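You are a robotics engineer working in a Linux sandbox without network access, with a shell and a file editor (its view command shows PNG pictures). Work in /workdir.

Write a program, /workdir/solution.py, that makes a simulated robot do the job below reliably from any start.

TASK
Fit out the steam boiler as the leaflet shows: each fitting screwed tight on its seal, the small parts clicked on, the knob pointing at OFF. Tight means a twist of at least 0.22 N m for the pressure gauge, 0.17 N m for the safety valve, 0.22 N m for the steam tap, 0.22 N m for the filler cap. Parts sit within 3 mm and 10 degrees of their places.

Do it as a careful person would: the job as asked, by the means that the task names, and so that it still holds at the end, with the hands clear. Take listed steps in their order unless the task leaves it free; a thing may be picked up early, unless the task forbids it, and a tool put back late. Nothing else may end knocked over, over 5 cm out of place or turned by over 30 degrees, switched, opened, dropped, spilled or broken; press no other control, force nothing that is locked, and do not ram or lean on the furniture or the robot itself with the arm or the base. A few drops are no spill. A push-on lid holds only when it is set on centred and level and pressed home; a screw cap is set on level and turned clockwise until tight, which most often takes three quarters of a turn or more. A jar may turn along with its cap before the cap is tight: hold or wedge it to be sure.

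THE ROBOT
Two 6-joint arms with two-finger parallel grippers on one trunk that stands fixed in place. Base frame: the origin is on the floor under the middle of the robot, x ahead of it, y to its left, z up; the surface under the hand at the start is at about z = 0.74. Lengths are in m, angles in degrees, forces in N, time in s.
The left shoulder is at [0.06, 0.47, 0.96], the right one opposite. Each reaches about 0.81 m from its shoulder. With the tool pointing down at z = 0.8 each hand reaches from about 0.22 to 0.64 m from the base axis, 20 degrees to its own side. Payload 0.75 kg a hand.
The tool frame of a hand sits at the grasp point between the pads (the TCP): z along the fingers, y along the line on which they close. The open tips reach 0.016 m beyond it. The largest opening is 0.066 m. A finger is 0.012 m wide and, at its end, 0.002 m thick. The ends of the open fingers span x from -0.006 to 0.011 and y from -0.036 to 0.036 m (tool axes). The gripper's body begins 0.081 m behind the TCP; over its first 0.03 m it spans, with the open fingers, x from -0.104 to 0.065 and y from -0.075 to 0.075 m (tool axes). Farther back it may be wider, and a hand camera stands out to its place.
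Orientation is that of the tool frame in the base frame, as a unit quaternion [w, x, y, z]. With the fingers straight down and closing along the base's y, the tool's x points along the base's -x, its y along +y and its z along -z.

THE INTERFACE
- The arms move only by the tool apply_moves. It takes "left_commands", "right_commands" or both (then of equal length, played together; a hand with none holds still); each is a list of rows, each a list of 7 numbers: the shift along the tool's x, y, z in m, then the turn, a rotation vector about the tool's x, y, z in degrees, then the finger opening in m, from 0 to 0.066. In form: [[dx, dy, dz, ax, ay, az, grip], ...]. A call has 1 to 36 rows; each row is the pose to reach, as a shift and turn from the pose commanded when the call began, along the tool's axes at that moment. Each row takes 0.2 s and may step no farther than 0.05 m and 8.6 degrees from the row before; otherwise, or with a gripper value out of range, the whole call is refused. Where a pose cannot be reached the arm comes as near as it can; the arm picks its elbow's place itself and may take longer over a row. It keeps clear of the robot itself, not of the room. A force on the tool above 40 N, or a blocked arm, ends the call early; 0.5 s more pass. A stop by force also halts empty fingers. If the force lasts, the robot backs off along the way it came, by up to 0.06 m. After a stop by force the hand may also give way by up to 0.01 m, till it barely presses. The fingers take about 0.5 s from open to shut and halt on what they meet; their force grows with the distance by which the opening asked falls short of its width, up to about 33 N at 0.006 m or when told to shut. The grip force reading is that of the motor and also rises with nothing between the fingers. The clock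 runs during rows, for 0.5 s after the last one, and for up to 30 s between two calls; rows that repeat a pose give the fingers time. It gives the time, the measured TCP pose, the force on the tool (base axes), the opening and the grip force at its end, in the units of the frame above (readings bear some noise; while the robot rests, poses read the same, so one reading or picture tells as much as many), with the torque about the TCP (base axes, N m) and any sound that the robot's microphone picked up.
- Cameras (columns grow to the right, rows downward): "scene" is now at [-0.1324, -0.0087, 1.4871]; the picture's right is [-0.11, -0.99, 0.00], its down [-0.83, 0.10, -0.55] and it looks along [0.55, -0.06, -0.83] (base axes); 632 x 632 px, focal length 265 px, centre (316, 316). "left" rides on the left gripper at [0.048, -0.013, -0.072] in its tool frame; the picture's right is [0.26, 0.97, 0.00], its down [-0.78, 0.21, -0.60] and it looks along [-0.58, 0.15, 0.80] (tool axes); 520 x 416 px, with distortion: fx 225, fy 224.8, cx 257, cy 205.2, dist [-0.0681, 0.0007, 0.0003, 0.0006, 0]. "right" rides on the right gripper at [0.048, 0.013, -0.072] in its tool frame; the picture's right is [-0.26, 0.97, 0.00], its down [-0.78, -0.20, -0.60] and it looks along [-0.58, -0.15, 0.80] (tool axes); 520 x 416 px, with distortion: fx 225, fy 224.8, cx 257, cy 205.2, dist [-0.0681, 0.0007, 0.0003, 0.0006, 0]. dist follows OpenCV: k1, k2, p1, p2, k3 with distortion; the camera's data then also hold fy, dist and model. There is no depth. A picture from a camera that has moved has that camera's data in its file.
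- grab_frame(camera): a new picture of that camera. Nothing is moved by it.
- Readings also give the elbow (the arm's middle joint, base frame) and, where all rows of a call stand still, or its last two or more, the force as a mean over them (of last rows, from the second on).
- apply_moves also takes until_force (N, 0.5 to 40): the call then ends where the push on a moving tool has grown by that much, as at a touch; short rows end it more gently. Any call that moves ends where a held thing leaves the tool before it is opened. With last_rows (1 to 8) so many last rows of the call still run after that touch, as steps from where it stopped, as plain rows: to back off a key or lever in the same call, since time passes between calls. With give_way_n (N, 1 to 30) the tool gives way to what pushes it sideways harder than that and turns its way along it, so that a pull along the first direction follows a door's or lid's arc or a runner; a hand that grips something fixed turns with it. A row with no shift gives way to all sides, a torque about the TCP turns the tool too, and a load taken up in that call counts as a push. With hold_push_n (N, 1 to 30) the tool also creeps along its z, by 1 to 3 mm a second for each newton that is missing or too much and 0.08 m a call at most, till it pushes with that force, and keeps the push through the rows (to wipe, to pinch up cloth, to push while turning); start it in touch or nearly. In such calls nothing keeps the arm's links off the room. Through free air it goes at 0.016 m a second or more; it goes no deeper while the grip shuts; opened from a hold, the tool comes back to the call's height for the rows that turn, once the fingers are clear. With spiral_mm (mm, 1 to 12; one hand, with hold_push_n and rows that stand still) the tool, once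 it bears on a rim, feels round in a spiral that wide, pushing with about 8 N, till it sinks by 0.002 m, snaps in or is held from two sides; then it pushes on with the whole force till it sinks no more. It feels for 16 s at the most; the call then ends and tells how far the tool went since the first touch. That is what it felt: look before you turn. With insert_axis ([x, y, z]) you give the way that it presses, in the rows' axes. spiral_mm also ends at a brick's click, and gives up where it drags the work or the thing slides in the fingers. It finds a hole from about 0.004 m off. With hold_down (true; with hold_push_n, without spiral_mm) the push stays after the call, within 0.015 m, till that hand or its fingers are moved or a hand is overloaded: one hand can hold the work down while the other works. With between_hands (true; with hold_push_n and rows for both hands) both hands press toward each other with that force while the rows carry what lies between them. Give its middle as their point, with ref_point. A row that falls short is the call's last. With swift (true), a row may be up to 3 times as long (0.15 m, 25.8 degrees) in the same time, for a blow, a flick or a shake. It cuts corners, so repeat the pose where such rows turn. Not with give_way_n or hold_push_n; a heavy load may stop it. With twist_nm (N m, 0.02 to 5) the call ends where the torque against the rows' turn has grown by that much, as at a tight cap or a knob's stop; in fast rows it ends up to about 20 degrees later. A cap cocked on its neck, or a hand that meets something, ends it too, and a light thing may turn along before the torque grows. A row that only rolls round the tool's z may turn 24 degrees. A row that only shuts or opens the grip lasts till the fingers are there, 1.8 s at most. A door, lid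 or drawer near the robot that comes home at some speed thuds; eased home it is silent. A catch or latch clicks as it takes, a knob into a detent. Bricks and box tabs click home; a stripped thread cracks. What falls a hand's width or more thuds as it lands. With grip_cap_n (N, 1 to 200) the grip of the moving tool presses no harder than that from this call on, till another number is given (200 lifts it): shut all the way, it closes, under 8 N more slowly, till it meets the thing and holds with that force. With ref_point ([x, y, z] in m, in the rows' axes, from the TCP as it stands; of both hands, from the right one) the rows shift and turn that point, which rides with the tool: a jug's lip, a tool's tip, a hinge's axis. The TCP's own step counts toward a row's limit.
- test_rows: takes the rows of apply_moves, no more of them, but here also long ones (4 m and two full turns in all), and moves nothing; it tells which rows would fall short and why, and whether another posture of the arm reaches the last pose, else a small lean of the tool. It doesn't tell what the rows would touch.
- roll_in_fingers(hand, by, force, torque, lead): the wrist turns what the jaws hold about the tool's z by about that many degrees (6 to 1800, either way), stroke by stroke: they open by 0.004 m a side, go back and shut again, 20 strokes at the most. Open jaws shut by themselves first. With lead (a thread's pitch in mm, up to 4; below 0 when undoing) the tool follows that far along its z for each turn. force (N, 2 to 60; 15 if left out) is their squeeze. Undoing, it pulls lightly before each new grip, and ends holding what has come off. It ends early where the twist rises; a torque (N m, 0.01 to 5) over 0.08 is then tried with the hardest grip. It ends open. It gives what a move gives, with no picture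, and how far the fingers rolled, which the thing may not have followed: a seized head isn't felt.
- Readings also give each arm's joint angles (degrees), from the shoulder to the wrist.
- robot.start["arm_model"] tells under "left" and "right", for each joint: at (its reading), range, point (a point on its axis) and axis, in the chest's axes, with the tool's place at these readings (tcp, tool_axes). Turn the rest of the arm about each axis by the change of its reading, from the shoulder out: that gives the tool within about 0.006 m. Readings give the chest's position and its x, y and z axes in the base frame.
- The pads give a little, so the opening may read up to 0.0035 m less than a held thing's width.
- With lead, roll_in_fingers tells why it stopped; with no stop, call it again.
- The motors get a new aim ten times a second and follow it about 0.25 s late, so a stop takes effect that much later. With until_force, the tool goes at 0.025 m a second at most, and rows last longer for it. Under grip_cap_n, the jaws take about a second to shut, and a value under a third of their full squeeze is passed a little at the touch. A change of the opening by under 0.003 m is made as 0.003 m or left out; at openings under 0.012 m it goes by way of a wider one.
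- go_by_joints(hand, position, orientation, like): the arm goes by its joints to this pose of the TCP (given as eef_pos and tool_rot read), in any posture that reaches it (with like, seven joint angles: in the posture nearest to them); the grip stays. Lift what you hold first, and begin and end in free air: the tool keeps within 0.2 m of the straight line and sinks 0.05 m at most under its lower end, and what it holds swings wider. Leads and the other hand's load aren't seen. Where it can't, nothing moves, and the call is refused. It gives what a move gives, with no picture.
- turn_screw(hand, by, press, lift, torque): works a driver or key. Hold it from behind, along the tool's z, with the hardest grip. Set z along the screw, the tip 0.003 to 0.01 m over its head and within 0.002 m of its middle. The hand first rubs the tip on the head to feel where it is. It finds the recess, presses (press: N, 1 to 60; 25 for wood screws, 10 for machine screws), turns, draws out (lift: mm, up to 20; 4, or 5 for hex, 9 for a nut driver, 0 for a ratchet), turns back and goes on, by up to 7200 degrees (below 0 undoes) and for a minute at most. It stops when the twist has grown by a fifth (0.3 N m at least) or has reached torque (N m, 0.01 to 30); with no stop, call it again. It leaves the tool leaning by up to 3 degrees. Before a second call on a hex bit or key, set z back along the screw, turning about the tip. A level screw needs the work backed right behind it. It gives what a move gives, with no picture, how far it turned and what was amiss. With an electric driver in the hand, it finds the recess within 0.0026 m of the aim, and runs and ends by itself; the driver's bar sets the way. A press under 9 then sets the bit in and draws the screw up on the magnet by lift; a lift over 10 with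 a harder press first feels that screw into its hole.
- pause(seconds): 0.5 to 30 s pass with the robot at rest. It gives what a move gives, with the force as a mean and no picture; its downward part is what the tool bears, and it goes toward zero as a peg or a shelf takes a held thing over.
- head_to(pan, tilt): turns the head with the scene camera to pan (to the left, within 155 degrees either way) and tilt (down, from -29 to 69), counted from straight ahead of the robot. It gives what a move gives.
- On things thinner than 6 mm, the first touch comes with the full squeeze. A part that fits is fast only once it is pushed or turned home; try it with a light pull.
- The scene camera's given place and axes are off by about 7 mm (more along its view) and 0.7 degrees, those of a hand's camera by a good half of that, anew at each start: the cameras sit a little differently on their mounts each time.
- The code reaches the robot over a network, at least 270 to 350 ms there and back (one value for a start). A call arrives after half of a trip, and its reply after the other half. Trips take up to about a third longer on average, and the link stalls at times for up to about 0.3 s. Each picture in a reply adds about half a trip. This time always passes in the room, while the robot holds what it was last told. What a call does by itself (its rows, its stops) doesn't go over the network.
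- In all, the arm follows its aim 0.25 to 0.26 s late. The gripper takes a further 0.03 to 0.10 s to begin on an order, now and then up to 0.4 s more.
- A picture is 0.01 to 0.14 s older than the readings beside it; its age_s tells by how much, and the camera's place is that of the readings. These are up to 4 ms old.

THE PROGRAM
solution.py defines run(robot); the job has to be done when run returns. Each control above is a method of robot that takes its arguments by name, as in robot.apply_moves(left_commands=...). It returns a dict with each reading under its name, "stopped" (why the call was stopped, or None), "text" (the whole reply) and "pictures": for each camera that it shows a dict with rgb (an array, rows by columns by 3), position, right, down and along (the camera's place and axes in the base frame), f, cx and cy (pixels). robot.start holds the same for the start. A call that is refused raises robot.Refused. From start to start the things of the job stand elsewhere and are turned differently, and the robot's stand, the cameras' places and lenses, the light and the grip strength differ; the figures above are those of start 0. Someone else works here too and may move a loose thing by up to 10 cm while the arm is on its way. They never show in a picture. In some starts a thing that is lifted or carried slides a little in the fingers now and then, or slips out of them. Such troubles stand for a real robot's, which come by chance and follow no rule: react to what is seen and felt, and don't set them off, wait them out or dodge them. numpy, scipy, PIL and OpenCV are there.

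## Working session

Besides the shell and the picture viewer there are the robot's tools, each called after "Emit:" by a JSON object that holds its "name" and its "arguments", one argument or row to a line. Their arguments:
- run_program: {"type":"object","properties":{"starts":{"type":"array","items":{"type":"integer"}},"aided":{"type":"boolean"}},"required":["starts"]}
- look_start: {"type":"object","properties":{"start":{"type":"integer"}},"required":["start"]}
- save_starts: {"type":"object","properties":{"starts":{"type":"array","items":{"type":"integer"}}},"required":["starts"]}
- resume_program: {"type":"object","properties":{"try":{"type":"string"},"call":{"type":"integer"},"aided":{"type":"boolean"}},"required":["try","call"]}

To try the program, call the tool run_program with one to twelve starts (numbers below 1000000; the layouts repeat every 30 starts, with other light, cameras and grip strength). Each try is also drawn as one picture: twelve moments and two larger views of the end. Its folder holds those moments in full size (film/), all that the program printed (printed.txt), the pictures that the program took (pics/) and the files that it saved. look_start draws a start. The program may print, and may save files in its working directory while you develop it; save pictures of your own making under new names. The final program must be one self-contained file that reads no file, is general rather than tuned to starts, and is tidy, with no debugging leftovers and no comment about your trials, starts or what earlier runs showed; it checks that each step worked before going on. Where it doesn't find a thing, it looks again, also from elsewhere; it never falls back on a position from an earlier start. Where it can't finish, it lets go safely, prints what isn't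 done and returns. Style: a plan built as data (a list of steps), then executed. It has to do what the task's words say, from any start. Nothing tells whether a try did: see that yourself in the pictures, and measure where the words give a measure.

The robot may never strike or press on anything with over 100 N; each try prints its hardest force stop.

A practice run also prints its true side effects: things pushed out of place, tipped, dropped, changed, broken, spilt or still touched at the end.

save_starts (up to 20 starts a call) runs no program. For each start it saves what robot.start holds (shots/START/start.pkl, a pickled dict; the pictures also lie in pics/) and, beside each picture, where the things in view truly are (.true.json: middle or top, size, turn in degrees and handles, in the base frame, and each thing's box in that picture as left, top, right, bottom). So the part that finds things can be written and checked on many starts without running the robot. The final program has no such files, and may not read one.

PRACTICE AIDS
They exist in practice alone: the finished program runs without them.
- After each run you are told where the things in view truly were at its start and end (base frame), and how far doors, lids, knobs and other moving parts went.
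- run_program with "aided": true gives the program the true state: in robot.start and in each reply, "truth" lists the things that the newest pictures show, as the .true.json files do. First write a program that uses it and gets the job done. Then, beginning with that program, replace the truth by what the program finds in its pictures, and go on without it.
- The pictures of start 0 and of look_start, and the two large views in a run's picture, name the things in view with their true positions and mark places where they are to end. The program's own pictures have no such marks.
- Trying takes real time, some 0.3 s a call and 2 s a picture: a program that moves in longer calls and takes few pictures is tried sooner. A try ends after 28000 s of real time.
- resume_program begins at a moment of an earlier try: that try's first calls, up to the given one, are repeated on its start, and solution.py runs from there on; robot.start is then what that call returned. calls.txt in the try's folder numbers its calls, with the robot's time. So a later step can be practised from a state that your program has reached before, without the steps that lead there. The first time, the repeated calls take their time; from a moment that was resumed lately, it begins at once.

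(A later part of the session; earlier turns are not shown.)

```bash
cd /workdir && cat src/e_vision.py src/g_world.py
```

```text
# ---------------------------------------------------------------------------- fitting shapes to pictures

TONES = np.array([(1 / 3, 1 / 3, 1 / 3), (1, -1, 0), (0.5, 0.5, -1)])


def material_maps(rgb):
    """For each material, how much each pixel looks like it, from 0 to 255."""
    r, g, b = cv2.split(cv2.GaussianBlur(rgb.astype(np.float32) / 255, (0, 0), 0.7))
    high, low = np.maximum(np.maximum(r, g), b), np.minimum(np.minimum(r, g), b)
    scale = high + 0.06
    red = ramp((r - g - np.maximum(g - b, 0)) / scale, 0.18, 0.36)
    yellow = (g - b) / (g + 0.03)
    gleam = ramp(g / scale, 0.82, 0.88) * ramp(yellow, 0.08, 0.18) * ramp(r, 0.8, 0.95)
    brass = np.maximum(ramp(yellow, 0.41, 0.55) * (r > 0.9 * g) * (r < 2.2 * g), gleam)
    colourless = ramp((high - low + 0.5 * (r - b)) / scale, 0.42, 0.24)
    brown = ramp((r - b) / scale, 0.15, 0.3) * (1 - red) * (1 - brass) * (r > g)
    level = np.quantile(r[brown > 0.9], 0.5) if (brown > 0.9).any() else 0.5
    level = np.clip(level, 0.38, 0.62)
    grey = colourless * ramp(high, 0.13, 0.24)
    dark = np.maximum(ramp(high, 0.27, 0.17), ramp(high / cv2.blur(scale, (15, 15)), 0.72, 0.52))
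    black = np.maximum(colourless * ramp(high, 0.75, 0.45), 0.8 * dark * (1 - brass) * (1 - red))
    maps = {RED: red, GREEN: ramp((g - np.maximum(r, b)) / scale, 0.05, 0.22), BLUE: ramp((b - r) / scale, 0.25, 0.45),
            BRASS: brass, STEEL: grey, GREY: grey, BLACK: black,
            WHITE: colourless * ramp(low, 0.5, 0.72), WOOD: brown * ramp(r / level, 1.25, 1.5), VAGUE: 0 * r, HOLE: 0 * r,
            NOTHING: brown * (1 - black)}
    return np.array([(maps[material] * 255).astype(np.uint8) for material in range(NOTHING + 1)])


class View:
    """One picture and the lens that took it."""

    def __init__(self, picture):
        self.rgb = np.ascontiguousarray(picture['rgb'], np.uint8)
        self.size = np.array(self.rgb.shape[1::-1])
        self.focal = np.array([picture['f'], picture.get('fy', picture['f'])])
        self.middle = np.array([picture['cx'], picture['cy']])
        self.distortion = picture.get('dist', np.zeros(5))
        self.maps = material_maps(self.rgb)

    def project(self, points):
        x, y = np.moveaxis(points[..., :2] / np.maximum(points[..., 2:], 1e-3), -1, 0)
        k1, k2, p1, p2 = self.distortion[:4]
        square = np.minimum(x * x + y * y, 3.6)
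        radial = 1 + square * (k1 + k2 * square)
        return np.stack([x * radial + 2 * p1 * x * y + p2 * (square + 2 * x * x),
                         y * radial + 2 * p2 * x * y + p1 * (square + 2 * y * y)], -1) * self.focal + self.middle

    def rays(self, pixels):
        rays = np.c_[(pixels - self.middle) / self.focal, np.ones(len(pixels))]
        for _ in range(8):
            rays[:, :2] += (pixels - self.project(rays)) / self.focal
        return unit(rays)

    def contains(self, pixels, border=4):
        return ((pixels > border) & (pixels < self.size - 1 - border)).all(-1)

    def cells(self, pixels, cell=1):
        """Row and column indices of the cells that hold these pixels."""
        index = ((np.clip(pixels, 0, self.size - 1) + 0.5) / cell).astype(int)
        return index[..., 1], index[..., 0]

    def likeness(self, materials, pixels):
        return self.maps[(materials, *self.cells(pixels))] / 255


class Backdrop:
    """What the known bodies hide in a view, and which colours they account for."""
    CELL = 4

    def __init__(self, view, bodies):
        columns, rows = -(-view.size // self.CELL)
        pixels = (np.mgrid[:rows, :columns][::-1].reshape(2, -1).T + 0.5) * self.CELL - 0.5
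        distance, material = (a.reshape(rows, columns) for a in cast(bodies, view.rays(pixels)))
        self.view, self.distance = view, distance
        colourless = (STEEL, GREY, BLACK, WHITE)
        self.fresh = np.array([cv2.erode((~np.isin(material, colourless if kind in colourless else kind))
                                         .astype(np.uint8), np.ones((3, 3))) for kind in range(NOTHING + 1)])

    def evidence(self, points, materials):
        """For points in the camera's frame: whether each would show, and whether its material shows there."""
        pixels = self.view.project(points)
        cells = self.view.cells(pixels, self.CELL)
        shows = self.view.contains(pixels) & (self.distance[cells] > norm(points, axis=-1) * 0.95 - 0.004)
        return shows * self.fresh[(materials, *cells)], self.view.likeness(materials, pixels)

    def overlap(self, shape, poses):
        """How well the shape, at each pose, covers pixels of its own colours: 1 at best, 0 where unseen."""
        points, normals, materials = shape.skin
        points = apply(poses, points)
        facing = np.maximum(-(normals @ np.swapaxes(poses[:, :3, :3], 1, 2) * unit(points)).sum(-1), 0)
        shows, likeness = self.evidence(points, materials)
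        return (facing * shows * (likeness - 0.35) / 0.65).sum(1) / (facing.sum(1) + 1e-9)


def search(score, covariance, seeds=None, rounds=8):
    """The parameters that score best near any of the seeds, bred from the best so far in ever smaller steps."""
    rng = np.random.default_rng(0)
    root = np.linalg.cholesky(covariance)
    seeds = np.zeros((1, len(root))) if seeds is None else seeds
    kept = np.c_[np.zeros(seeds.shape), seeds, score(seeds)]
    for i in range(rounds):
        young = np.resize(kept, (max(160, 3 * len(kept)), kept.shape[1]))
        z, seed = np.split(young[:, :-1], 2, axis=1)
        z += rng.normal(size=z.shape) * (rng.random(z.shape) < 0.6) * 1.2 * 0.7 ** i
        young[:, -1] = score(seed + z @ root.T) - 0.006 * (z ** 2).sum(1)
        kept = np.vstack([kept, young])
        kept = kept[np.argsort(-kept[:, -1])[:max(4, 32 >> i // 2)]]
    z, seed = np.split(kept[0, :-1], 2)
    return seed + root @ z, kept[0, -1]


class Outline:
    """The open outline of a shape in a view, and the picture's edges that lie nearest to it."""

    def __init__(self, view, shape, T, others, reach):
        eye = -T[:3, 3] @ T[:3, :3]
        edges = [solid.outline(eye) for solid in shape.solids]
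        inner = np.repeat([solid.material for solid in shape.solids], [len(edge[0]) for edge in edges])
        start, end, outward = (np.vstack(column) for column in zip(*edges))
        start, end, outward = apply(T, start), apply(T, end), outward @ T[:3, :3].T
        lengths = norm(np.cross(unit(start), unit(end)), axis=1) * view.focal[0]
        marks = np.arange(1.0, lengths.sum(), max(2.5, lengths.sum() / 700))
        i = np.searchsorted(np.cumsum(lengths), marks)
        points = end[i] + ((np.cumsum(lengths)[i] - marks) / lengths[i])[:, None] * (start - end)[i]
        framed = view.contains(view.project(points)) & (points[:, 2] > 0.55 * norm(points[:, :2], axis=1))
        points, i = points[framed], i[framed]
        side = unit(np.cross(points, (end - start)[i]))
        side *= np.sign((side * outward[i]).sum(1) + 1e-12)[:, None] / view.focal[0]
        rays = np.vstack([unit(unit(points) + k * side) for k in (-1.5, 0.3, 1.5)])
        distance, material = (a.reshape(3, -1) for a in cast([(shape, T)] + others, rays))
        depth = norm(points, axis=1)
        open_ = (material[0] == inner[i]) & (material[2] != inner[i]) & (material[1] == material[2]) \
            & (distance[1] > depth - 0.0015) & (distance[2] > depth - 0.006)
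        self.points, self.count = points[open_], open_.sum()
        if self.count:
            self.match(view, unit(end - start)[i][open_], side[open_], inner[i][open_], material[2][open_], reach)

    def match(self, view, tangent, side, inner, outer, reach):
        pixels = view.project(self.points)
        along = unit(view.project(self.points + 1e-4 * tangent) - pixels)
        across = along[:, ::-1] * [1, -1]
        across *= np.sign(((view.project(self.points + 0.02 * side) - pixels) * across).sum(1))[:, None]
        steps = np.arange(-reach - 2, reach + 2.01, 0.5)
        line = pixels[:, None] + steps[:, None] * across[:, None]
        tones = sum(cv2.remap(view.rgb, (line + k * along[:, None]).astype(np.float32), None, cv2.INTER_CUBIC,
                              borderMode=cv2.BORDER_REPLICATE) / 765 for k in (-0.8, 0, 0.8)) @ TONES.T
        slope = norm(tones[:, 2:] - tones[:, :-2], axis=2)
        before, here, after = slope[:, 2:-4], slope[:, 3:-3], slope[:, 4:-2]
        fall = [maps[:, :-8] - maps[:, 8:] for maps in (view.likeness(m[:, None], line) for m in (inner, outer))]
        contrast = np.clip(np.maximum(fall[0], 0.5 * (fall[0] - fall[1])), 0, 1)
        merit = here / (here + 0.08) * (0.4 + 0.6 * contrast) * np.exp(-0.5 * (steps[4:-4] / (0.8 * reach)) ** 2)
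        merit *= (here >= before) & (here > after)
        best = np.arange(self.count), merit.argmax(1)
        a, b, c = before[best], here[best], after[best]
        self.offset = steps[4:-4][best[1]] + 0.25 * np.clip((a - c) / (a - 2 * b + c - 1e-9), -2, 2)
        self.weight = (merit[best] > 0) * b ** 2 / (b ** 2 + 0.04 ** 2) * (0.4 + 0.6 * contrast[best])
        moves = [np.broadcast_to(axis, self.points.shape) for axis in np.eye(3)]
        moves += [np.radians(np.cross(axis, self.points)) for axis in np.eye(3)]
        self.rates = np.stack([((view.project(self.points + 1e-6 * move) - pixels) * across).sum(1) * 1e6
                               for move in moves], 1)

    @property
    def support(self):
        """How many points of the outline lie on an edge of the right colours."""
        return (self.weight * np.exp(-(self.offset / 1.2) ** 2)).sum() if self.count else 0.0


VIEW_DOUBT = np.diag([0.15 * MM] * 3 + [0.07] * 3) ** 2


def fit(targets, covariance, x=None, reaches=(6, 5, 4, 3, 2, 2)):
    """Moves parameters till outlines lie on edges. A target is (view, shape, place, other bodies), where
    place(x) is the shape's pose in that view. Returns the parameters, their covariance and the outlines."""
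    prior = np.linalg.inv(covariance)
    x = np.zeros(len(prior)) if x is None else x
    probe = np.sqrt(np.diag(covariance)) * 1e-3
    for reach in reaches:
        outlines, terms = [], []
        for view, shape, place, others in targets:
            poses = place(np.vstack([x, x + np.diag(probe)]))
            outlines.append(Outline(view, shape, poses[0], others, reach))
            if outlines[-1].count > 5:
                moves = poses[1:] @ inverse(poses[0])
                terms.append((outlines[-1], np.c_[moves[:, :3, 3], turn_of(moves[:, :3, :3])].T / probe))
        twists = [np.zeros(6) for _ in terms]
        for width in (0.8, 0.5, 0.35, 0.3):
            information, pull, sums = prior.copy(), -prior @ x, []
            for (outline, chain), twist in zip(terms, twists):
                weight = outline.weight / (1 + ((outline.rates @ twist - outline.offset) / (width * reach)) ** 2) ** 2
                H, g = outline.rates.T @ (weight[:, None] * outline.rates), outline.rates.T @ (weight * outline.offset)
                soften = np.linalg.inv(np.eye(6) + H @ VIEW_DOUBT)
                sums.append((soften @ H, soften @ g))
                information += chain.T @ sums[-1][0] @ chain
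                pull += chain.T @ sums[-1][1]
            step = np.linalg.solve(information, pull)
            twists = [chain @ step + VIEW_DOUBT @ (g - H @ chain @ step) for (_, chain), (H, g) in zip(terms, sums)]
        x = x + step
    return x, np.linalg.inv(information), outlines


def agreement(outlines):
    """The share of the outlines that the pictures bear out."""
    return sum(outline.support for outline in outlines) / (sum(outline.count for outline in outlines) + 10)


def vary(T, centre, x):
    """T turned about its own z by x[6], then nudged by x[:6] about a centre given in its own frame."""
    return nudge(T, x[..., :6], apply(T, centre)) @ rot('z', x[..., 6])


# ---------------------------------------------------------------------------- what is known of the scene

# The unknowns of the calibration, with their usual sizes: for each arm its joint offsets, its camera's
# mount and its footing; then the height and tilt of the robot's stand, and the boiler's shift and turn.
ARM_DOUBT = [1.0, 0.6, 0.6, 3.0, 2.0, 3.5] + [3.5 * MM] * 3 + [0.35] * 3 + [1.5 * MM] * 3 + [0.15] * 2
DOUBT = np.diag(ARM_DOUBT * 2 + [2 * MM, 0.3, 0.3, 0.012, 0.012, 1.2]) ** 2
OWN = {'left': slice(0, 17), 'right': slice(17, 34)}
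CELL = 0.004
AZIMUTHS = np.arange(0, 360, 15)
LIKELY, SURE = 0.38, 0.72
GRID = np.stack(np.meshgrid(np.arange(0.235, 0.83, CELL), np.arange(-0.66, 0.66, CELL), indexing='ij'), -1)


def from_above(side, point, tilt=0.0, azimuth=0.0, roll=0.0):
    """A tool pose pointing down at a point, leaning outward from the shoulder or by an azimuth from that."""
    outward = heading(np.asarray(point) - SHOULDER[side])
    return shift(*np.moveaxis(point, -1, 0)) @ rot('z', outward + azimuth) @ rot('y', 180 - tilt) @ rot('z', roll)


class World:
    """The arms' true joint angles, the boiler's place and the things' places, all worked out from pictures."""

    def __init__(self, robot):
        self.robot = robot
        self.arms = {side: Arm(robot, side) for side in SIDES}
        self.things = make_things()
        self.views, self.rng = [], np.random.default_rng(0)
        self.errors, self.doubt = np.zeros(len(DOUBT)), DOUBT
        self.first_views = {}
        self.boiler_guess = self.leaflet = None

    # The calibration

    def mount(self, side, errors):
        return nudge(nominal_mount(side), errors[..., OWN[side]][..., 6:12])

    def stand(self, side, errors):
        zero = 0 * errors[..., :1]
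        footing = nudge(np.eye(4), np.concatenate([errors[..., OWN[side]][..., 12:], zero], -1), SHOULDER[side])
        whole = np.concatenate([zero, zero, errors[..., 34:37], zero], -1)
        return nudge(np.eye(4), whole, np.array([0.45, 0, TABLE])) @ footing

    def camera(self, view, errors=None):
        errors = self.errors if errors is None else errors
        tool = forward(view.side, view.read + errors[..., OWN[view.side]][..., :6])
        return self.stand(view.side, errors) @ tool @ self.mount(view.side, errors)

    def boiler_at(self, errors):
        return shift(errors[..., 37], errors[..., 38]) @ self.boiler_guess @ rot('z', errors[..., 39])

    @property
    def boiler(self):
        return self.boiler_at(self.errors)

    def adopt(self, errors, doubt):
        self.errors, self.doubt = errors, doubt
        for side, arm in self.arms.items():
            arm.offset, arm.mount, arm.stand = errors[OWN[side]][:6], self.mount(side, errors), self.stand(side, errors)

    def calibrate(self, targets, search_with=(), least=0.25):
        """Updates the calibration from (view, shape, place, others), if the pictures bear the fit out."""
        targets = [(view, shape, lambda x, place=place: place(self.errors + x), others)
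                   for view, shape, place, others in targets]
        start, reaches = None, (3, 2, 2)
        if search_with:
            backdrops = [Backdrop(view, others) for view, _, _, others in targets]
            seeds = self.rng.multivariate_normal(0 * self.errors, 0.6 * self.doubt, 500)
            start, _ = search(lambda x: np.mean([backdrop.overlap(shape, target[2](x)) for backdrop, target, shapes
                                                 in zip(backdrops, targets, search_with) for shape in shapes], 0),
                              0.3 * self.doubt, seeds, rounds=10)
            reaches = (9, 7, 5, 4, 3, 2, 2)
        x, doubt, outlines = fit(targets, self.doubt, start, reaches)
        trusted = bool(agreement(outlines) > least and sum(outline.support for outline in outlines) > 40)
        if trusted:
            self.adopt(self.errors + x, doubt)
        return trusted

    def finger_targets(self, view):
        return [(view, finger, lambda errors, s=s: inverse(self.mount(view.side, errors)) @ shift(y=s * view.width / 2),
                 self.hand_bodies(view)[2:]) for finger, s in zip(FINGER, (1, -1))]

    def boiler_target(self, view):
        others = [body for body in self.bodies(view) if body[0] is not BOILER]
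        return view, BOILER, lambda errors: inverse(self.camera(view, errors)) @ self.boiler_at(errors), others

    def calibrate_mount(self, view):
        """Fits the camera's mount to the open fingers in its picture."""
        self.first_views[view.side] = view
        found = self.calibrate(self.finger_targets(view), [[finger] for finger in FINGER])
        clear = np.isinf(Backdrop(view, self.hand_bodies(view)).distance)
        view.past_fingers = cv2.erode(clear.astype(np.uint8), np.ones((7, 7))) > 0
        return found

    def calibrate_on_boiler(self, view, searching=False):
        view.shows_boiler = self.calibrate([self.boiler_target(view)], [[BOILER, BOILER_MARKS]] * searching)
        return view.shows_boiler

    def calibrate_afresh(self, views):
        """Solves for the whole calibration from all these views at once."""
        targets = [self.boiler_target(view) for view in views if view.shows_boiler]
        targets += [target for view in views for target in self.finger_targets(view)]
        errors, doubt, _ = fit(targets, DOUBT, self.errors, (4, 3, 2, 2))
        self.adopt(errors, doubt)

    def find_fixtures(self, picture):
        """A first place for the boiler, and the leaflet's, from a picture of the head camera."""
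        view = View(picture)
        back = inverse(pose(picture['position'], np.array([picture['right'], picture['down'], picture['along']]).T))
        backdrop = Backdrop(view, [])

        def place(x, height):
            return shift(x[..., 0], x[..., 1], height + x[..., 2]) @ rot('z', x[..., 3])

        def locate(shapes, xs, ys, height, turn_doubt):
            seeds = np.array([(x, y, 0, 0) for x in xs for y in ys])
            doubt = np.diag([0.008, 0.008, 0.005, turn_doubt]) ** 2
            x, score = search(lambda x: np.mean([backdrop.overlap(shape, back @ place(x, height))
                                                 for shape in shapes], 0), doubt, seeds)
            x += fit([(view, shapes[0], lambda dx: back @ place(x + dx, height), [])], doubt)[0]
            return place(x * [1, 1, 0, 1], height), score

        across = np.arange(-0.2, 0.21, 0.012)
        boiler, score = locate([BOILER, BOILER_MARKS], np.arange(0.36, 0.61, 0.012), across, TABLE + BOILER_HEIGHT, 1)
        self.boiler_guess = pose(boiler[:3, 3])
        self.leaflet = locate([LEAFLET], np.arange(0.64, 0.79, 0.02), across[::2], TABLE, 4)[0]
        return score > 0.25

    # What stands where

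    def placed(self, without=()):
        held = [arm.held for arm in self.arms.values()]
        return [thing for thing in self.things.values()
                if thing.T is not None and thing not in without and thing not in held]

    def bulks(self, without=()):
        bulks = ROOM_BULKS + [LEAFLET_BULK.moved(self.leaflet)] + [bulk.moved(self.boiler) for bulk in BOILER_BULKS]
        return bulks + [bulk.moved(thing.T) for thing in self.placed(without) for bulk in thing.bulks]

    def hand_bodies(self, view):
        back = inverse(self.arms[view.side].mount)
        return [(shape, back @ shift(y=s * view.width / 2)) for pair in (FINGER, KNUCKLE)
                for shape, s in zip(pair, (1, -1))]

    def bodies(self, view, without=()):
        """All known bodies in the frame of a view's camera."""
        back = inverse(self.camera(view))
        bodies = self.hand_bodies(view) + [(BOILER, back @ self.boiler), (BOILER_FOOT, back @ self.boiler),
                                           (LEAFLET, back @ self.leaflet), (OFF_TABLE, back)]
        if view.held is not None and view.held not in without:
            bodies.append((view.held.shape, inverse(self.arms[view.side].mount) @ view.in_hand))
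        return bodies + [(thing.shape, back @ thing.T) for thing in self.placed(without)]

    def floor(self, xy):
        """The height of what a thing would rest on at these places."""
        supports = [BOILER_BULKS[0].moved(self.boiler)]
        supports += [bulk.moved(thing.T) for thing in self.placed() if thing.colour == WOOD for bulk in thing.bulks]
        height = np.full(xy.shape[:-1], TABLE)
        for bulk in supports:
            inside = bulk.distance(np.concatenate([xy, np.full(height.shape + (1,), bulk.T[2, 3])], -1)) < 0
            height = np.maximum(height, inside * (bulk.T[2, 3] + bulk.half[2]))
        return height

    # Looking

    def view_of(self, arm, picture):
        view = View(picture)
        view.side, view.read, view.width = arm.side, arm.read, arm.width
        view.held, view.in_hand = arm.held, arm.in_hand
        self.views = self.views[-29:] + [view]
        return view

    def look(self, arm):
        return self.view_of(arm, self.robot.grab_frame(camera=arm.side)['pictures'][arm.side])

    def sharpness(self, side, camera, points, distance):
        """From 0 to 1, how well a hand's camera at that pose shows each point, past its open fingers."""
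        view = self.first_views[side]
        local = apply(inverse(camera), points)
        pixels, far = view.project(local), norm(local, axis=1)
        shows = view.contains(pixels, 20) & (local[:, 2] > 0.6 * far) & view.past_fingers[view.cells(pixels, 4)]
        rays = unit(points - camera[:3, 3])
        for solid, T in ((BOILER_BOX, self.boiler), (LEAFLET.solids[0], self.leaflet)):
            shows &= solid.hit(apply(inverse(T), camera[:3, 3]), rays @ T[:3, :3]) > far
        return shows * np.minimum(1, (distance / far) ** 2) * ramp(-rays[:, 2], 0.2, 0.65)

    def coverage(self, views, points, distance):
        return sum(self.sharpness(view.side, self.camera(view), points, distance) for view in views)

    def vantage(self, arm, points, worth, distance, bulks, unlike=()):
        """How much of what is worth seeing an empty hand's camera can show, and from which joint angles;
        postures like those of the given views count less."""
        count, uniform = 2000, self.rng.uniform
        back = uniform(0.7, 1.25, count) * distance - 0.075
        tools = from_above(arm.side, points[self.rng.choice(len(points), count, p=worth / worth.sum())],
                           uniform(0, 55, count), uniform(-130, 130, count), uniform(-180, 180, count)) \
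            @ shift(uniform(-0.05, 0.4, count) * back - 0.01, 0, -back)
        q = arm.joints_for(tools)
        usable = np.flatnonzero((slack(q) > 2) & (tools[:, 1, 3] * SIGN[arm.side] > -0.15))[:250]
        if len(usable):
            usable = usable[clearance(tools[usable], hand_balls(WIDE), bulks) > 0.022][:110]
        gains = np.array([worth @ self.sharpness(arm.side, tools[i] @ arm.mount, points, distance) for i in usable])
        gains /= 1 + np.abs(q[usable] - arm.q).max(1) / 700
        for view in unlike:
            gains *= ramp(norm((q[usable] - view.read) * [2, 1.5, 1.5, 1, 1, 0.7], axis=1), 10, 130)
        return (gains.max(), q[usable[gains.argmax()]]) if len(gains) else (0.0, None)

    # Finding things

    def refine(self, thing, T, views, doubt, shape=None, reaches=(6, 5, 4, 3, 2, 2)):
        """The pose near T at which the thing's outline lies on the pictures' edges, and how well it does."""
        shape, centre = shape or thing.shape, thing.middle
        scenes = [(view, inverse(self.camera(view)), self.bodies(view, [thing])) for view in views]
        x, _, outlines = fit([(view, shape, lambda x, back=back: back @ vary(T, centre, x), others)
                              for view, back, others in scenes], np.diag(doubt) ** 2, reaches=reaches)
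        return vary(T, centre, x), outlines

    def best_spin(self, thing, T, views, shape):
        """T turned about its axis to where a spout, a mark or a corner shows."""
        spins = [T @ rot('z', angle) for angle in np.arange(0, thing.period, 90 if thing.colour == WOOD else 20)]
        scenes = [(view, inverse(self.camera(view)), self.bodies(view, [thing])) for view in views]
        return max(spins or [T], key=lambda spin: sum(Outline(view, shape, back @ spin, others, 3).support
                                                      for view, back, others in scenes))

    def rest_doubt(self, thing, T, spread, swing):
        """How far a resting thing may be from T, in the order of vary(); on level ground its tilt is known."""
        rim = apply(T, thing.middle)[:2] + thing.shape.radius * rot('z', AZIMUTHS)[:, :2, 0]
        uneven = thing.colour != WOOD and thing.name not in PEG_SEATS and np.ptp(self.floor(rim)) > 0.003
        lying = abs(T[2, 2]) < 0.8
        tipping = 4 if uneven else 2 if lying else 0.3
        return np.array([spread, spread, (4 if uneven else 2) * MM, tipping, tipping, swing if lying else 0.1, 10])

    def sightings(self, thing, backdrops):
        """The places where most views show a patch of the thing's colour."""
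        height = thing.resting(thing.tilts[0], 0, 0, 0)
        height = apply(height, thing.shape.skin[0][thing.shape.skin[2] == thing.colour])[:, 2].mean()
        points = np.dstack([GRID, self.floor(GRID) + height])
        seen = weight = 0
        for backdrop in backdrops:
            local = apply(inverse(self.camera(backdrop.view)), points)
            shows, likeness = backdrop.evidence(local, thing.colour)
            shows = shows / (norm(local, axis=-1) ** 2 + 0.05) * 0.1
            seen, weight = seen + shows * likeness, weight + shows
        size = 0.4 * thing.shape.radius / CELL
        near, wide = (cv2.GaussianBlur(seen / (weight + 0.15), (0, 0), size * k) for k in (1, 2.5))
        response = near - 0.7 * wide
        peaks = (response == cv2.dilate(response, np.ones((2 * int(2 * size) + 3,) * 2))) & (response > 0.06)
        return GRID[peaks][np.argsort(-response[peaks])[:4]]

    def try_at(self, thing, xy, tilt, backdrops):
        """The merit of the best pose for the thing resting near xy at that tilt, and that pose."""
        T, shape = thing.resting(tilt, *xy, self.floor(xy)), thing.whole
        probes = apply(T, shape.centre) + 0.6 * shape.radius * np.vstack([np.eye(3), -np.eye(3)[:2]])
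        shown = [self.coverage([backdrop.view], probes, 0.1).mean() for backdrop in backdrops]
        backdrops = [backdrops[i] for i in np.argsort(shown)[::-1][:3] if shown[i] > 0.15 * max(shown)]
        if not backdrops:
            return 0.0, None
        views, lying = [backdrop.view for backdrop in backdrops], 20 < tilt < 160
        backs = [inverse(self.camera(view)) for view in views]

        def overlap(poses):
            return np.mean([backdrop.overlap(shape, back @ poses) for backdrop, back in zip(backdrops, backs)], 0)

        yaws, spins = range(0, 360 if lying else 1, 20), range(0, thing.period or 1, 90 if lying else 15)
        seeds = np.array([(0, 0, 0, 0, 0, yaw, spin) for yaw in yaws for spin in spins], float)
        doubt = self.rest_doubt(thing, T, 0.002 + 0.12 * shape.radius, 12)
        x, score = search(lambda x: overlap(vary(T, thing.middle, x)), np.diag(doubt) ** 2, seeds)
        best = (0.0, None)
        for flip in (0, 180)[:1 + lying]:
            if score > 0.1 and best[0] < SURE:
                found, _ = self.refine(thing, vary(T, thing.middle, x + flip * np.eye(7)[5]), views, doubt, shape, (6, 4))
                found = self.best_spin(thing, found, views, shape)
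                found, outlines = self.refine(thing, found, views, doubt, shape, (4, 3, 2))
                merit = agreement(outlines) + 0.3 * overlap(found[None])[0] - 0.05 * (tilt != thing.tilts[0])
                best = max(best, (merit, found), key=lambda claim: claim[0])
        return best

    def claim(self, thing, backdrops):
        """The merit of the thing's likeliest pose in these views, and that pose."""
        places, board = list(self.sightings(thing, backdrops)), self.things['seal board']
        if thing.name in PEG_SEATS and board.T is not None:
            places.insert(0, (board.T @ PEG_SEATS[thing.name])[:2, 3])
        best = (0.0, None)
        for tilt in thing.tilts:
            for xy in places:
                if best[0] < SURE:
                    best = max(best, self.try_at(thing, xy, tilt, backdrops), key=lambda found: found[0])
        return best

    def identify(self, views):
        """Places the things that are not yet placed: the wooden ones in turn, then whichever shows best."""
        missing = [thing for thing in self.things.values() if thing.T is None]
        for group in [[t] for t in missing if t.colour == WOOD] + [[t for t in missing if t.colour != WOOD]]:
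            claims = {}
            while group:
                if len(claims) < len(group):
                    backdrops = [Backdrop(view, self.bodies(view)) for view in views]
                    claims.update({thing: self.claim(thing, backdrops) for thing in group if thing not in claims})
                winner = max(group, key=lambda thing: claims[thing][0])
                for thing in group: thing.merit = claims[thing][0]
                if claims[winner][0] < LIKELY:
                    break
                winner.T = claims.pop(winner)[1]
                group.remove(winner)
                claims = {thing: (merit, T) for thing, (merit, T) in claims.items() if T is None or norm(
                    apply(T, thing.middle) - winner.centre) > 0.7 * (thing.shape.radius + winner.shape.radius)}
```

```bash
cd /workdir && cat src/h_moves.py src/i_grasps.py src/j_hands.py
```

```text
# ---------------------------------------------------------------------------- getting about and looking round

UNKNOWN_CLUTTER = slab((230, 900), (-700, 700), (740, 815))
SURVEY_POINTS = GRID[::7, ::7].reshape(-1, 2)


class Mover(World):
    """Moves one arm at a time, while the other waits aside."""

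    def rest_posture(self, side):
        return solve(side, from_above(side, [0.30, 0.42 * SIGN[side], 1.06]))

    def balls(self, arm):
        balls = hand_balls(max(arm.grip, arm.width))
        if arm.held is None:
            return balls
        points = np.vstack([bulk.moved(arm.in_hand).surface() for bulk in arm.held.bulks])
        return np.vstack([balls, np.c_[points, np.full(len(points), 0.002)]])

    def go(self, arm, q, bulks=None):
        """Takes an arm to these joint angles by a free way."""
        for other in self.arms.values():
            if other is not arm and np.abs(other.q - self.rest_posture(other.side))[:3].max() > 12:
                self.travel(other, self.rest_posture(other.side), bulks)
        self.travel(arm, q, bulks)

    def travel(self, arm, q, bulks):
        bulks = self.bulks() if bulks is None else bulks
        if not arm.in_step:
            arm.jump(arm.q)
        for margin in (0.028, 0.015, 0.006):
            path = route(arm, arm.q, q, self.balls(arm), bulks, margin)
            if path is not None:
                break
        else:
            raise Trouble(f'no free way for the {arm.side} arm')
        if not arm.follow(path[1:], pace=0.9 if margin > 0.02 else 0.5):
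            raise Trouble(f'the {arm.side} arm was stopped on its way')

    def sweep(self, arm, points, worth, views, distance, most, bulks):
        """Takes pictures of those points that the views so far show least, while that pays."""
        for _ in range(most):
            wanted = worth * 0.3 ** self.coverage(views, points, distance)
            gain, q = self.vantage(arm, points, wanted, distance, bulks)
            if gain < 0.02 * worth.sum():
                return
            self.go(arm, q, bulks)
            views.append(self.look(arm))
            self.calibrate_on_boiler(views[-1])

    def survey(self):
        """Calibrates both arms on the boiler and finds what lies on the table."""
        views = [self.view_of(arm, self.robot.start['pictures'][side]) for side, arm in self.arms.items()]
        for view in views:
            self.calibrate_mount(view)
        for side, arm in self.arms.items():
            arm.jump(self.rest_posture(side))
        if not self.find_fixtures(self.robot.grab_frame(camera='scene')['pictures']['scene']):
            raise Trouble('the boiler is not in sight')
        for view in views:
            self.calibrate_on_boiler(view, searching=True)
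        table = np.c_[SURVEY_POINTS, self.floor(SURVEY_POINTS) + 0.015]
        for side, arm in self.arms.items():
            own = [view for view in views if view.side == side and view.shows_boiler]
            for distance in (0.3, 0.24, 0.22, 0.2, 0.2, 0.24, 0.24):
                if len(own) < 5:
                    marks, bulks = apply(self.boiler, BOILER_MARKS.centres), self.bulks() + [UNKNOWN_CLUTTER]
                    self.go(arm, self.vantage(arm, marks + 0.005 * UP, np.ones(len(marks)), distance, bulks, own)[1], bulks)
                    views.append(self.look(arm))
                    own += [views[-1]] * self.calibrate_on_boiler(views[-1], searching=len(own) < 4)
            if len(own) < 4:
                raise Trouble(f'the {side} camera cannot make out the boiler')
            worth = ramp(table[:, 1] * SIGN[side], -0.08, 0.02) * (norm(table - SHOULDER[side], axis=1) < 0.8) \
                * (table[:, 2] < 0.8) * (LEAFLET_BULK.moved(self.leaflet).distance(table) > 0.02)
            self.sweep(arm, table, worth * ramp(np.abs(table[:, 1]), 0.7, 0.55), views, 0.3, 7, bulks)
        self.calibrate_afresh(views)
        self.identify(views)


# ---------------------------------------------------------------------------- choosing how to take a thing

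LEANS = np.arange(-135, 136, 7.5)
PINCH = TIP - [0, 0, 0.007]
HOVER = 0.04
REGRASP_COST = 2.0


def grasps(thing):
    """Tool poses in the thing's frame, by their lean from its axis and their azimuth about it."""
    return shift(z=thing.hold[0] * MM) @ rot('z', AZIMUTHS) @ rot('y', 180 - LEANS[:, None]) @ pose(-PINCH)


def opening(thing, play):
    return min(WIDE, 2 * (thing.hold[1] * MM + play))


def awkwardness(arm, tools, width, bulks, lifts=(0, 0.015, HOVER)):
    """The cost of coming straight down to each tool pose; infinite where there is no reach or no room."""
    flat = tools.reshape(-1, 4, 4)
    cost = (angle_between(flat[:, :3, 2], -UP) / 60) ** 2
    cost[cost > 1.4] = np.inf
    spare, room = np.full(len(flat), 99.0), np.full(len(flat), 1.0)
    for lift in lifts:
        open_ = np.isfinite(cost)
        spare[open_] = np.minimum(spare[open_], slack(arm.joints_for(pose(UP * lift) @ flat[open_])))
        cost[spare < 0] = np.inf
    for lift in lifts:
        open_ = np.isfinite(cost)
        if open_.any():
            room[open_] = np.minimum(room[open_], clearance(pose(UP * lift) @ flat[open_], hand_balls(width), bulks))
        cost[room < 1 * MM] = np.inf
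    return (cost + ramp(spare, 16, 0) ** 2 + 2 * ramp(room, 9 * MM, 0) ** 2).reshape(tools.shape[:-2])


class Planner(Mover):
    """Chooses the arm, the grasp and any stop on the table by which a thing gets to its place."""

    def grasp_costs(self, thing, T, bulks, play=0.006):
        tools = T @ grasps(thing)
        return np.array([awkwardness(arm, tools, opening(thing, play), bulks) for arm in self.arms.values()])

    def by_spin(self, thing, T, spins, bulks, stroke=0):
        """The poses that T gives at these steps of spin, and what each grasp costs there."""
        costs = self.grasp_costs(thing, T, bulks, 0.004)
        costs = np.max([np.roll(costs, k, -1) for k in range(stroke + 1)], 0)
        return [(T @ rot('z', AZIMUTHS[k]), np.roll(costs, -k, -1)) for k in spins]

    def free_spots(self, thing, bulks):
        """Free places on the table: one between the arms and one in front of each."""
        points = np.c_[GRID[8::3, ::3].reshape(-1, 2), np.full(GRID[8::3, ::3].size // 2, TABLE + 0.01)]
        room = np.min([bulk.distance(points) for bulk in bulks], 0) - thing.shape.radius
        crowding = np.where(room > 0.006, 0.08 * ramp(room, 0.05, 0), np.inf)
        far = [norm(points - SHOULDER[side], axis=1) for side in SIDES]
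        wishes = [np.maximum(*far)] + [norm(points[:, :2] - (0.42, 0.33 * SIGN[side]), axis=1) / 3 for side in SIDES]
        return [points[np.argmin(wish + crowding), :2] for wish in wishes]

    def stops(self, thing, bulks):
        """The poses in which the thing could be set down on its way, with the grasps' costs."""
        every, found = range(len(AZIMUTHS)), []
        for x, y in self.free_spots(thing, bulks):
            for tilt in thing.tilts:
                T = thing.resting(tilt, 0, 0, TABLE)
                if tilt == 0:
                    found += self.by_spin(thing, shift(x, y) @ T, every, bulks)
                elif tilt < 160 and thing.period != 360:
                    for yaw in range(0, 360, 30):
                        found += self.by_spin(thing, shift(x, y) @ rot('z', yaw) @ T, every, bulks)
                elif tilt < 160 and abs(angle_between(thing.T[:3, 2], UP) - tilt) < 15:
                    T = T @ rot('z', 180 - heading(thing.T[2, :2]))
                    for yaw in range(0, 360, 30):
                        found += self.by_spin(thing, shift(x, y) @ rot('z', yaw) @ T, [0], bulks)
        return found

    def plan_transfer(self, thing, goals, bulks):
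        """The first carry of the cheapest way to one of the goals: cost, arm, grasp, pose to set the thing at,
        and whether that is a goal."""
        G, step = grasps(thing), thing.hold[2]
        fits = clearance(shift(z=2) @ G, hand_balls(opening(thing, 0.002)),
                         [bulk.moved(shift(z=2)) for bulk in thing.bulks]).reshape(G.shape[:2]) > 0
        fits &= (AZIMUTHS % step == 0) if step else True
        taking = self.grasp_costs(thing, thing.T, bulks + [bulk.moved(thing.T) for bulk in thing.bulks])
        own = np.where(fits, 0, np.inf)
        places = goals
        onward = np.array([cost for _, cost in goals]) + own
        if (taking + onward).min() > REGRASP_COST + 1:
            stops = self.stops(thing, bulks)
            places, there = goals + stops, np.array([cost for _, cost in stops], np.float32) + own.astype(np.float32)
            for _ in range(2):
                rest = (there + onward.min(0)).min((1, 2, 3), keepdims=True)
                onward = np.vstack([onward[:len(goals)], there + rest + REGRASP_COST])
        total = taking + onward
        place, side, lean, azimuth = np.unravel_index(total.argmin(), total.shape)
        return total.min(), self.arms[SIDES[side]], G[lean, azimuth], places[place][0], place < len(goals)


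# ---------------------------------------------------------------------------- taking and setting down


def above(T, height):
    return pose(UP * height) @ T


def unspun(T, like):
    """T turned about its own axis to be as near as it can to another pose."""
    return T @ rot('z', heading(T[:3, :3].T @ like[:3, 0]))


class Handler(Planner):
    """Takes things, carries them and sets them down, looking before and after."""

    def set_grip(self, arm, width, force=200):
        arm.grip = width
        arm.command([arm.aim], wait=1, grip_cap_n=force)

    def confirm(self, thing, views):
        """Refits a resting thing to close views of it."""
        doubt = self.rest_doubt(thing, thing.T, 0.003, 4) * [1, 1, 1, 1.5, 1.5, 1, 1]
        T, outlines = self.refine(thing, thing.T, views, doubt, reaches=(9, 7, 5, 3, 2, 2))
        self.report('confirm', thing, T, views, outlines)
        if agreement(outlines) < 0.25:
            raise Trouble(f'the {thing.name} is not where it was')
        thing.T = T

    def take(self, arm, thing, grasp):
        planned, views = thing.T, []
        arm.grip = opening(thing, 0.007)
        self.go(arm, arm.joints_for(above(planned @ grasp, HOVER)))
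        for height in (0.016, 0.008):
            views.append(self.look(arm))
            self.confirm(thing, views)
            target = (thing.T if thing.hold[2] else unspun(thing.T, planned)) @ grasp
            self.slide(arm, above(target, height), 0.1)
        arm.home_in(target, PINCH, 0.8 * MM)
        self.set_grip(arm, 0, thing.squeeze)
        if abs(arm.width + 0.001 - 2 * thing.hold[1] * MM) > 0.005:
            raise Trouble(f'the fingers missed the {thing.name}')
        in_hand = inverse(arm.tool) @ thing.T
        arm.held, arm.in_hand = thing, shift(y=-apply(in_hand, UP * thing.hold[0] * MM)[1]) @ in_hand
        self.slide(arm, above(arm.tool, HOVER), 0.12)
        self.check_hand(arm, self.look(arm))

    def slide(self, arm, T, pace=0.3):
        if not arm.slide(T, pace=pace):
            raise Trouble(f'the {arm.side} arm was stopped')

    def check_hand(self, arm, view):
        """Measures how the held thing sits between the fingers."""
        thing, back, guess = arm.held, inverse(arm.mount), arm.in_hand
        pinch, doubt = apply(inverse(guess), PINCH), np.array([2 * MM, 0.5 * MM, 2 * MM, 1.5, 5, 1.5, 4])
        target = (view, thing.shape, lambda x: back @ vary(guess, pinch, x), self.bodies(view, [thing]))
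        x, _, outlines = fit([target], np.diag(doubt) ** 2, reaches=(9, 7, 5, 3, 2, 2))
        self.report('hand', thing, arm.tool @ vary(guess, pinch, x), [view], outlines)
        if agreement(outlines) < 0.2:
            raise Trouble(f'the {thing.name} is not seen in the hand')
        arm.in_hand = view.in_hand = vary(guess, pinch, x)

    def let_go(self, arm, play=0.004):
        thing = arm.held
        thing.T, arm.held = arm.tool @ arm.in_hand, None
        self.set_grip(arm, opening(thing, play), thing.squeeze)
        self.slide(arm, above(arm.tool, HOVER))

    def set_down(self, arm, place):
        """Sets the held thing on the table."""
        tip = apply(arm.in_hand, arm.held.middle)
        self.go(arm, arm.joints_for(above(place @ inverse(arm.in_hand), HOVER)))
        self.check_hand(arm, self.look(arm))
        target = place @ inverse(arm.in_hand)
        self.slide(arm, above(target, 0.008), 0.15)
        arm.home_in(above(target, -0.0005), tip, 3 * MM, tries=6)
        thing = arm.held
        self.let_go(arm)
        thing.T = place
        self.confirm(thing, [self.look(arm)])

    def boiler_seen(self, view, site):
        """The boiler's pose as this one view shows it, which holds for small moves of that arm."""
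        guess, back, centre = self.boiler, inverse(self.camera(view)), np.r_[SITES[site], 0] * MM
        doubt = np.array([1.5 * MM] * 3 + [0.5] * 3 + [0.01])
        target = (view, BOILER, lambda x: back @ vary(guess, centre, x), self.boiler_target(view)[3])
        x, _, outlines = fit([target], np.diag(doubt) ** 2, reaches=(5, 3, 2, 2))
        self.report('boiler', None, x, [view], outlines)
        return vary(guess, centre, x)

    def line_up(self, arm, site, seat, entry):
        """Brings the held thing upright over a site, its lower end just above the entry; returns the tool pose
        at which it would sit on its seat, given in the boiler's frame."""
        clear = entry - seat[2, 3]
        self.go(arm, arm.joints_for(above(self.boiler @ seat @ inverse(arm.in_hand), clear + 0.035)))
        for height in (0.016, 0.008):
            view = self.look(arm)
            self.check_hand(arm, view)
            seated = self.boiler_seen(view, site) @ seat @ inverse(arm.in_hand)
            self.slide(arm, above(seated, clear + height), 0.1)
        arm.home_in(above(seated, clear + 0.0015), arm.in_hand[:3, 3])
        return seated
```

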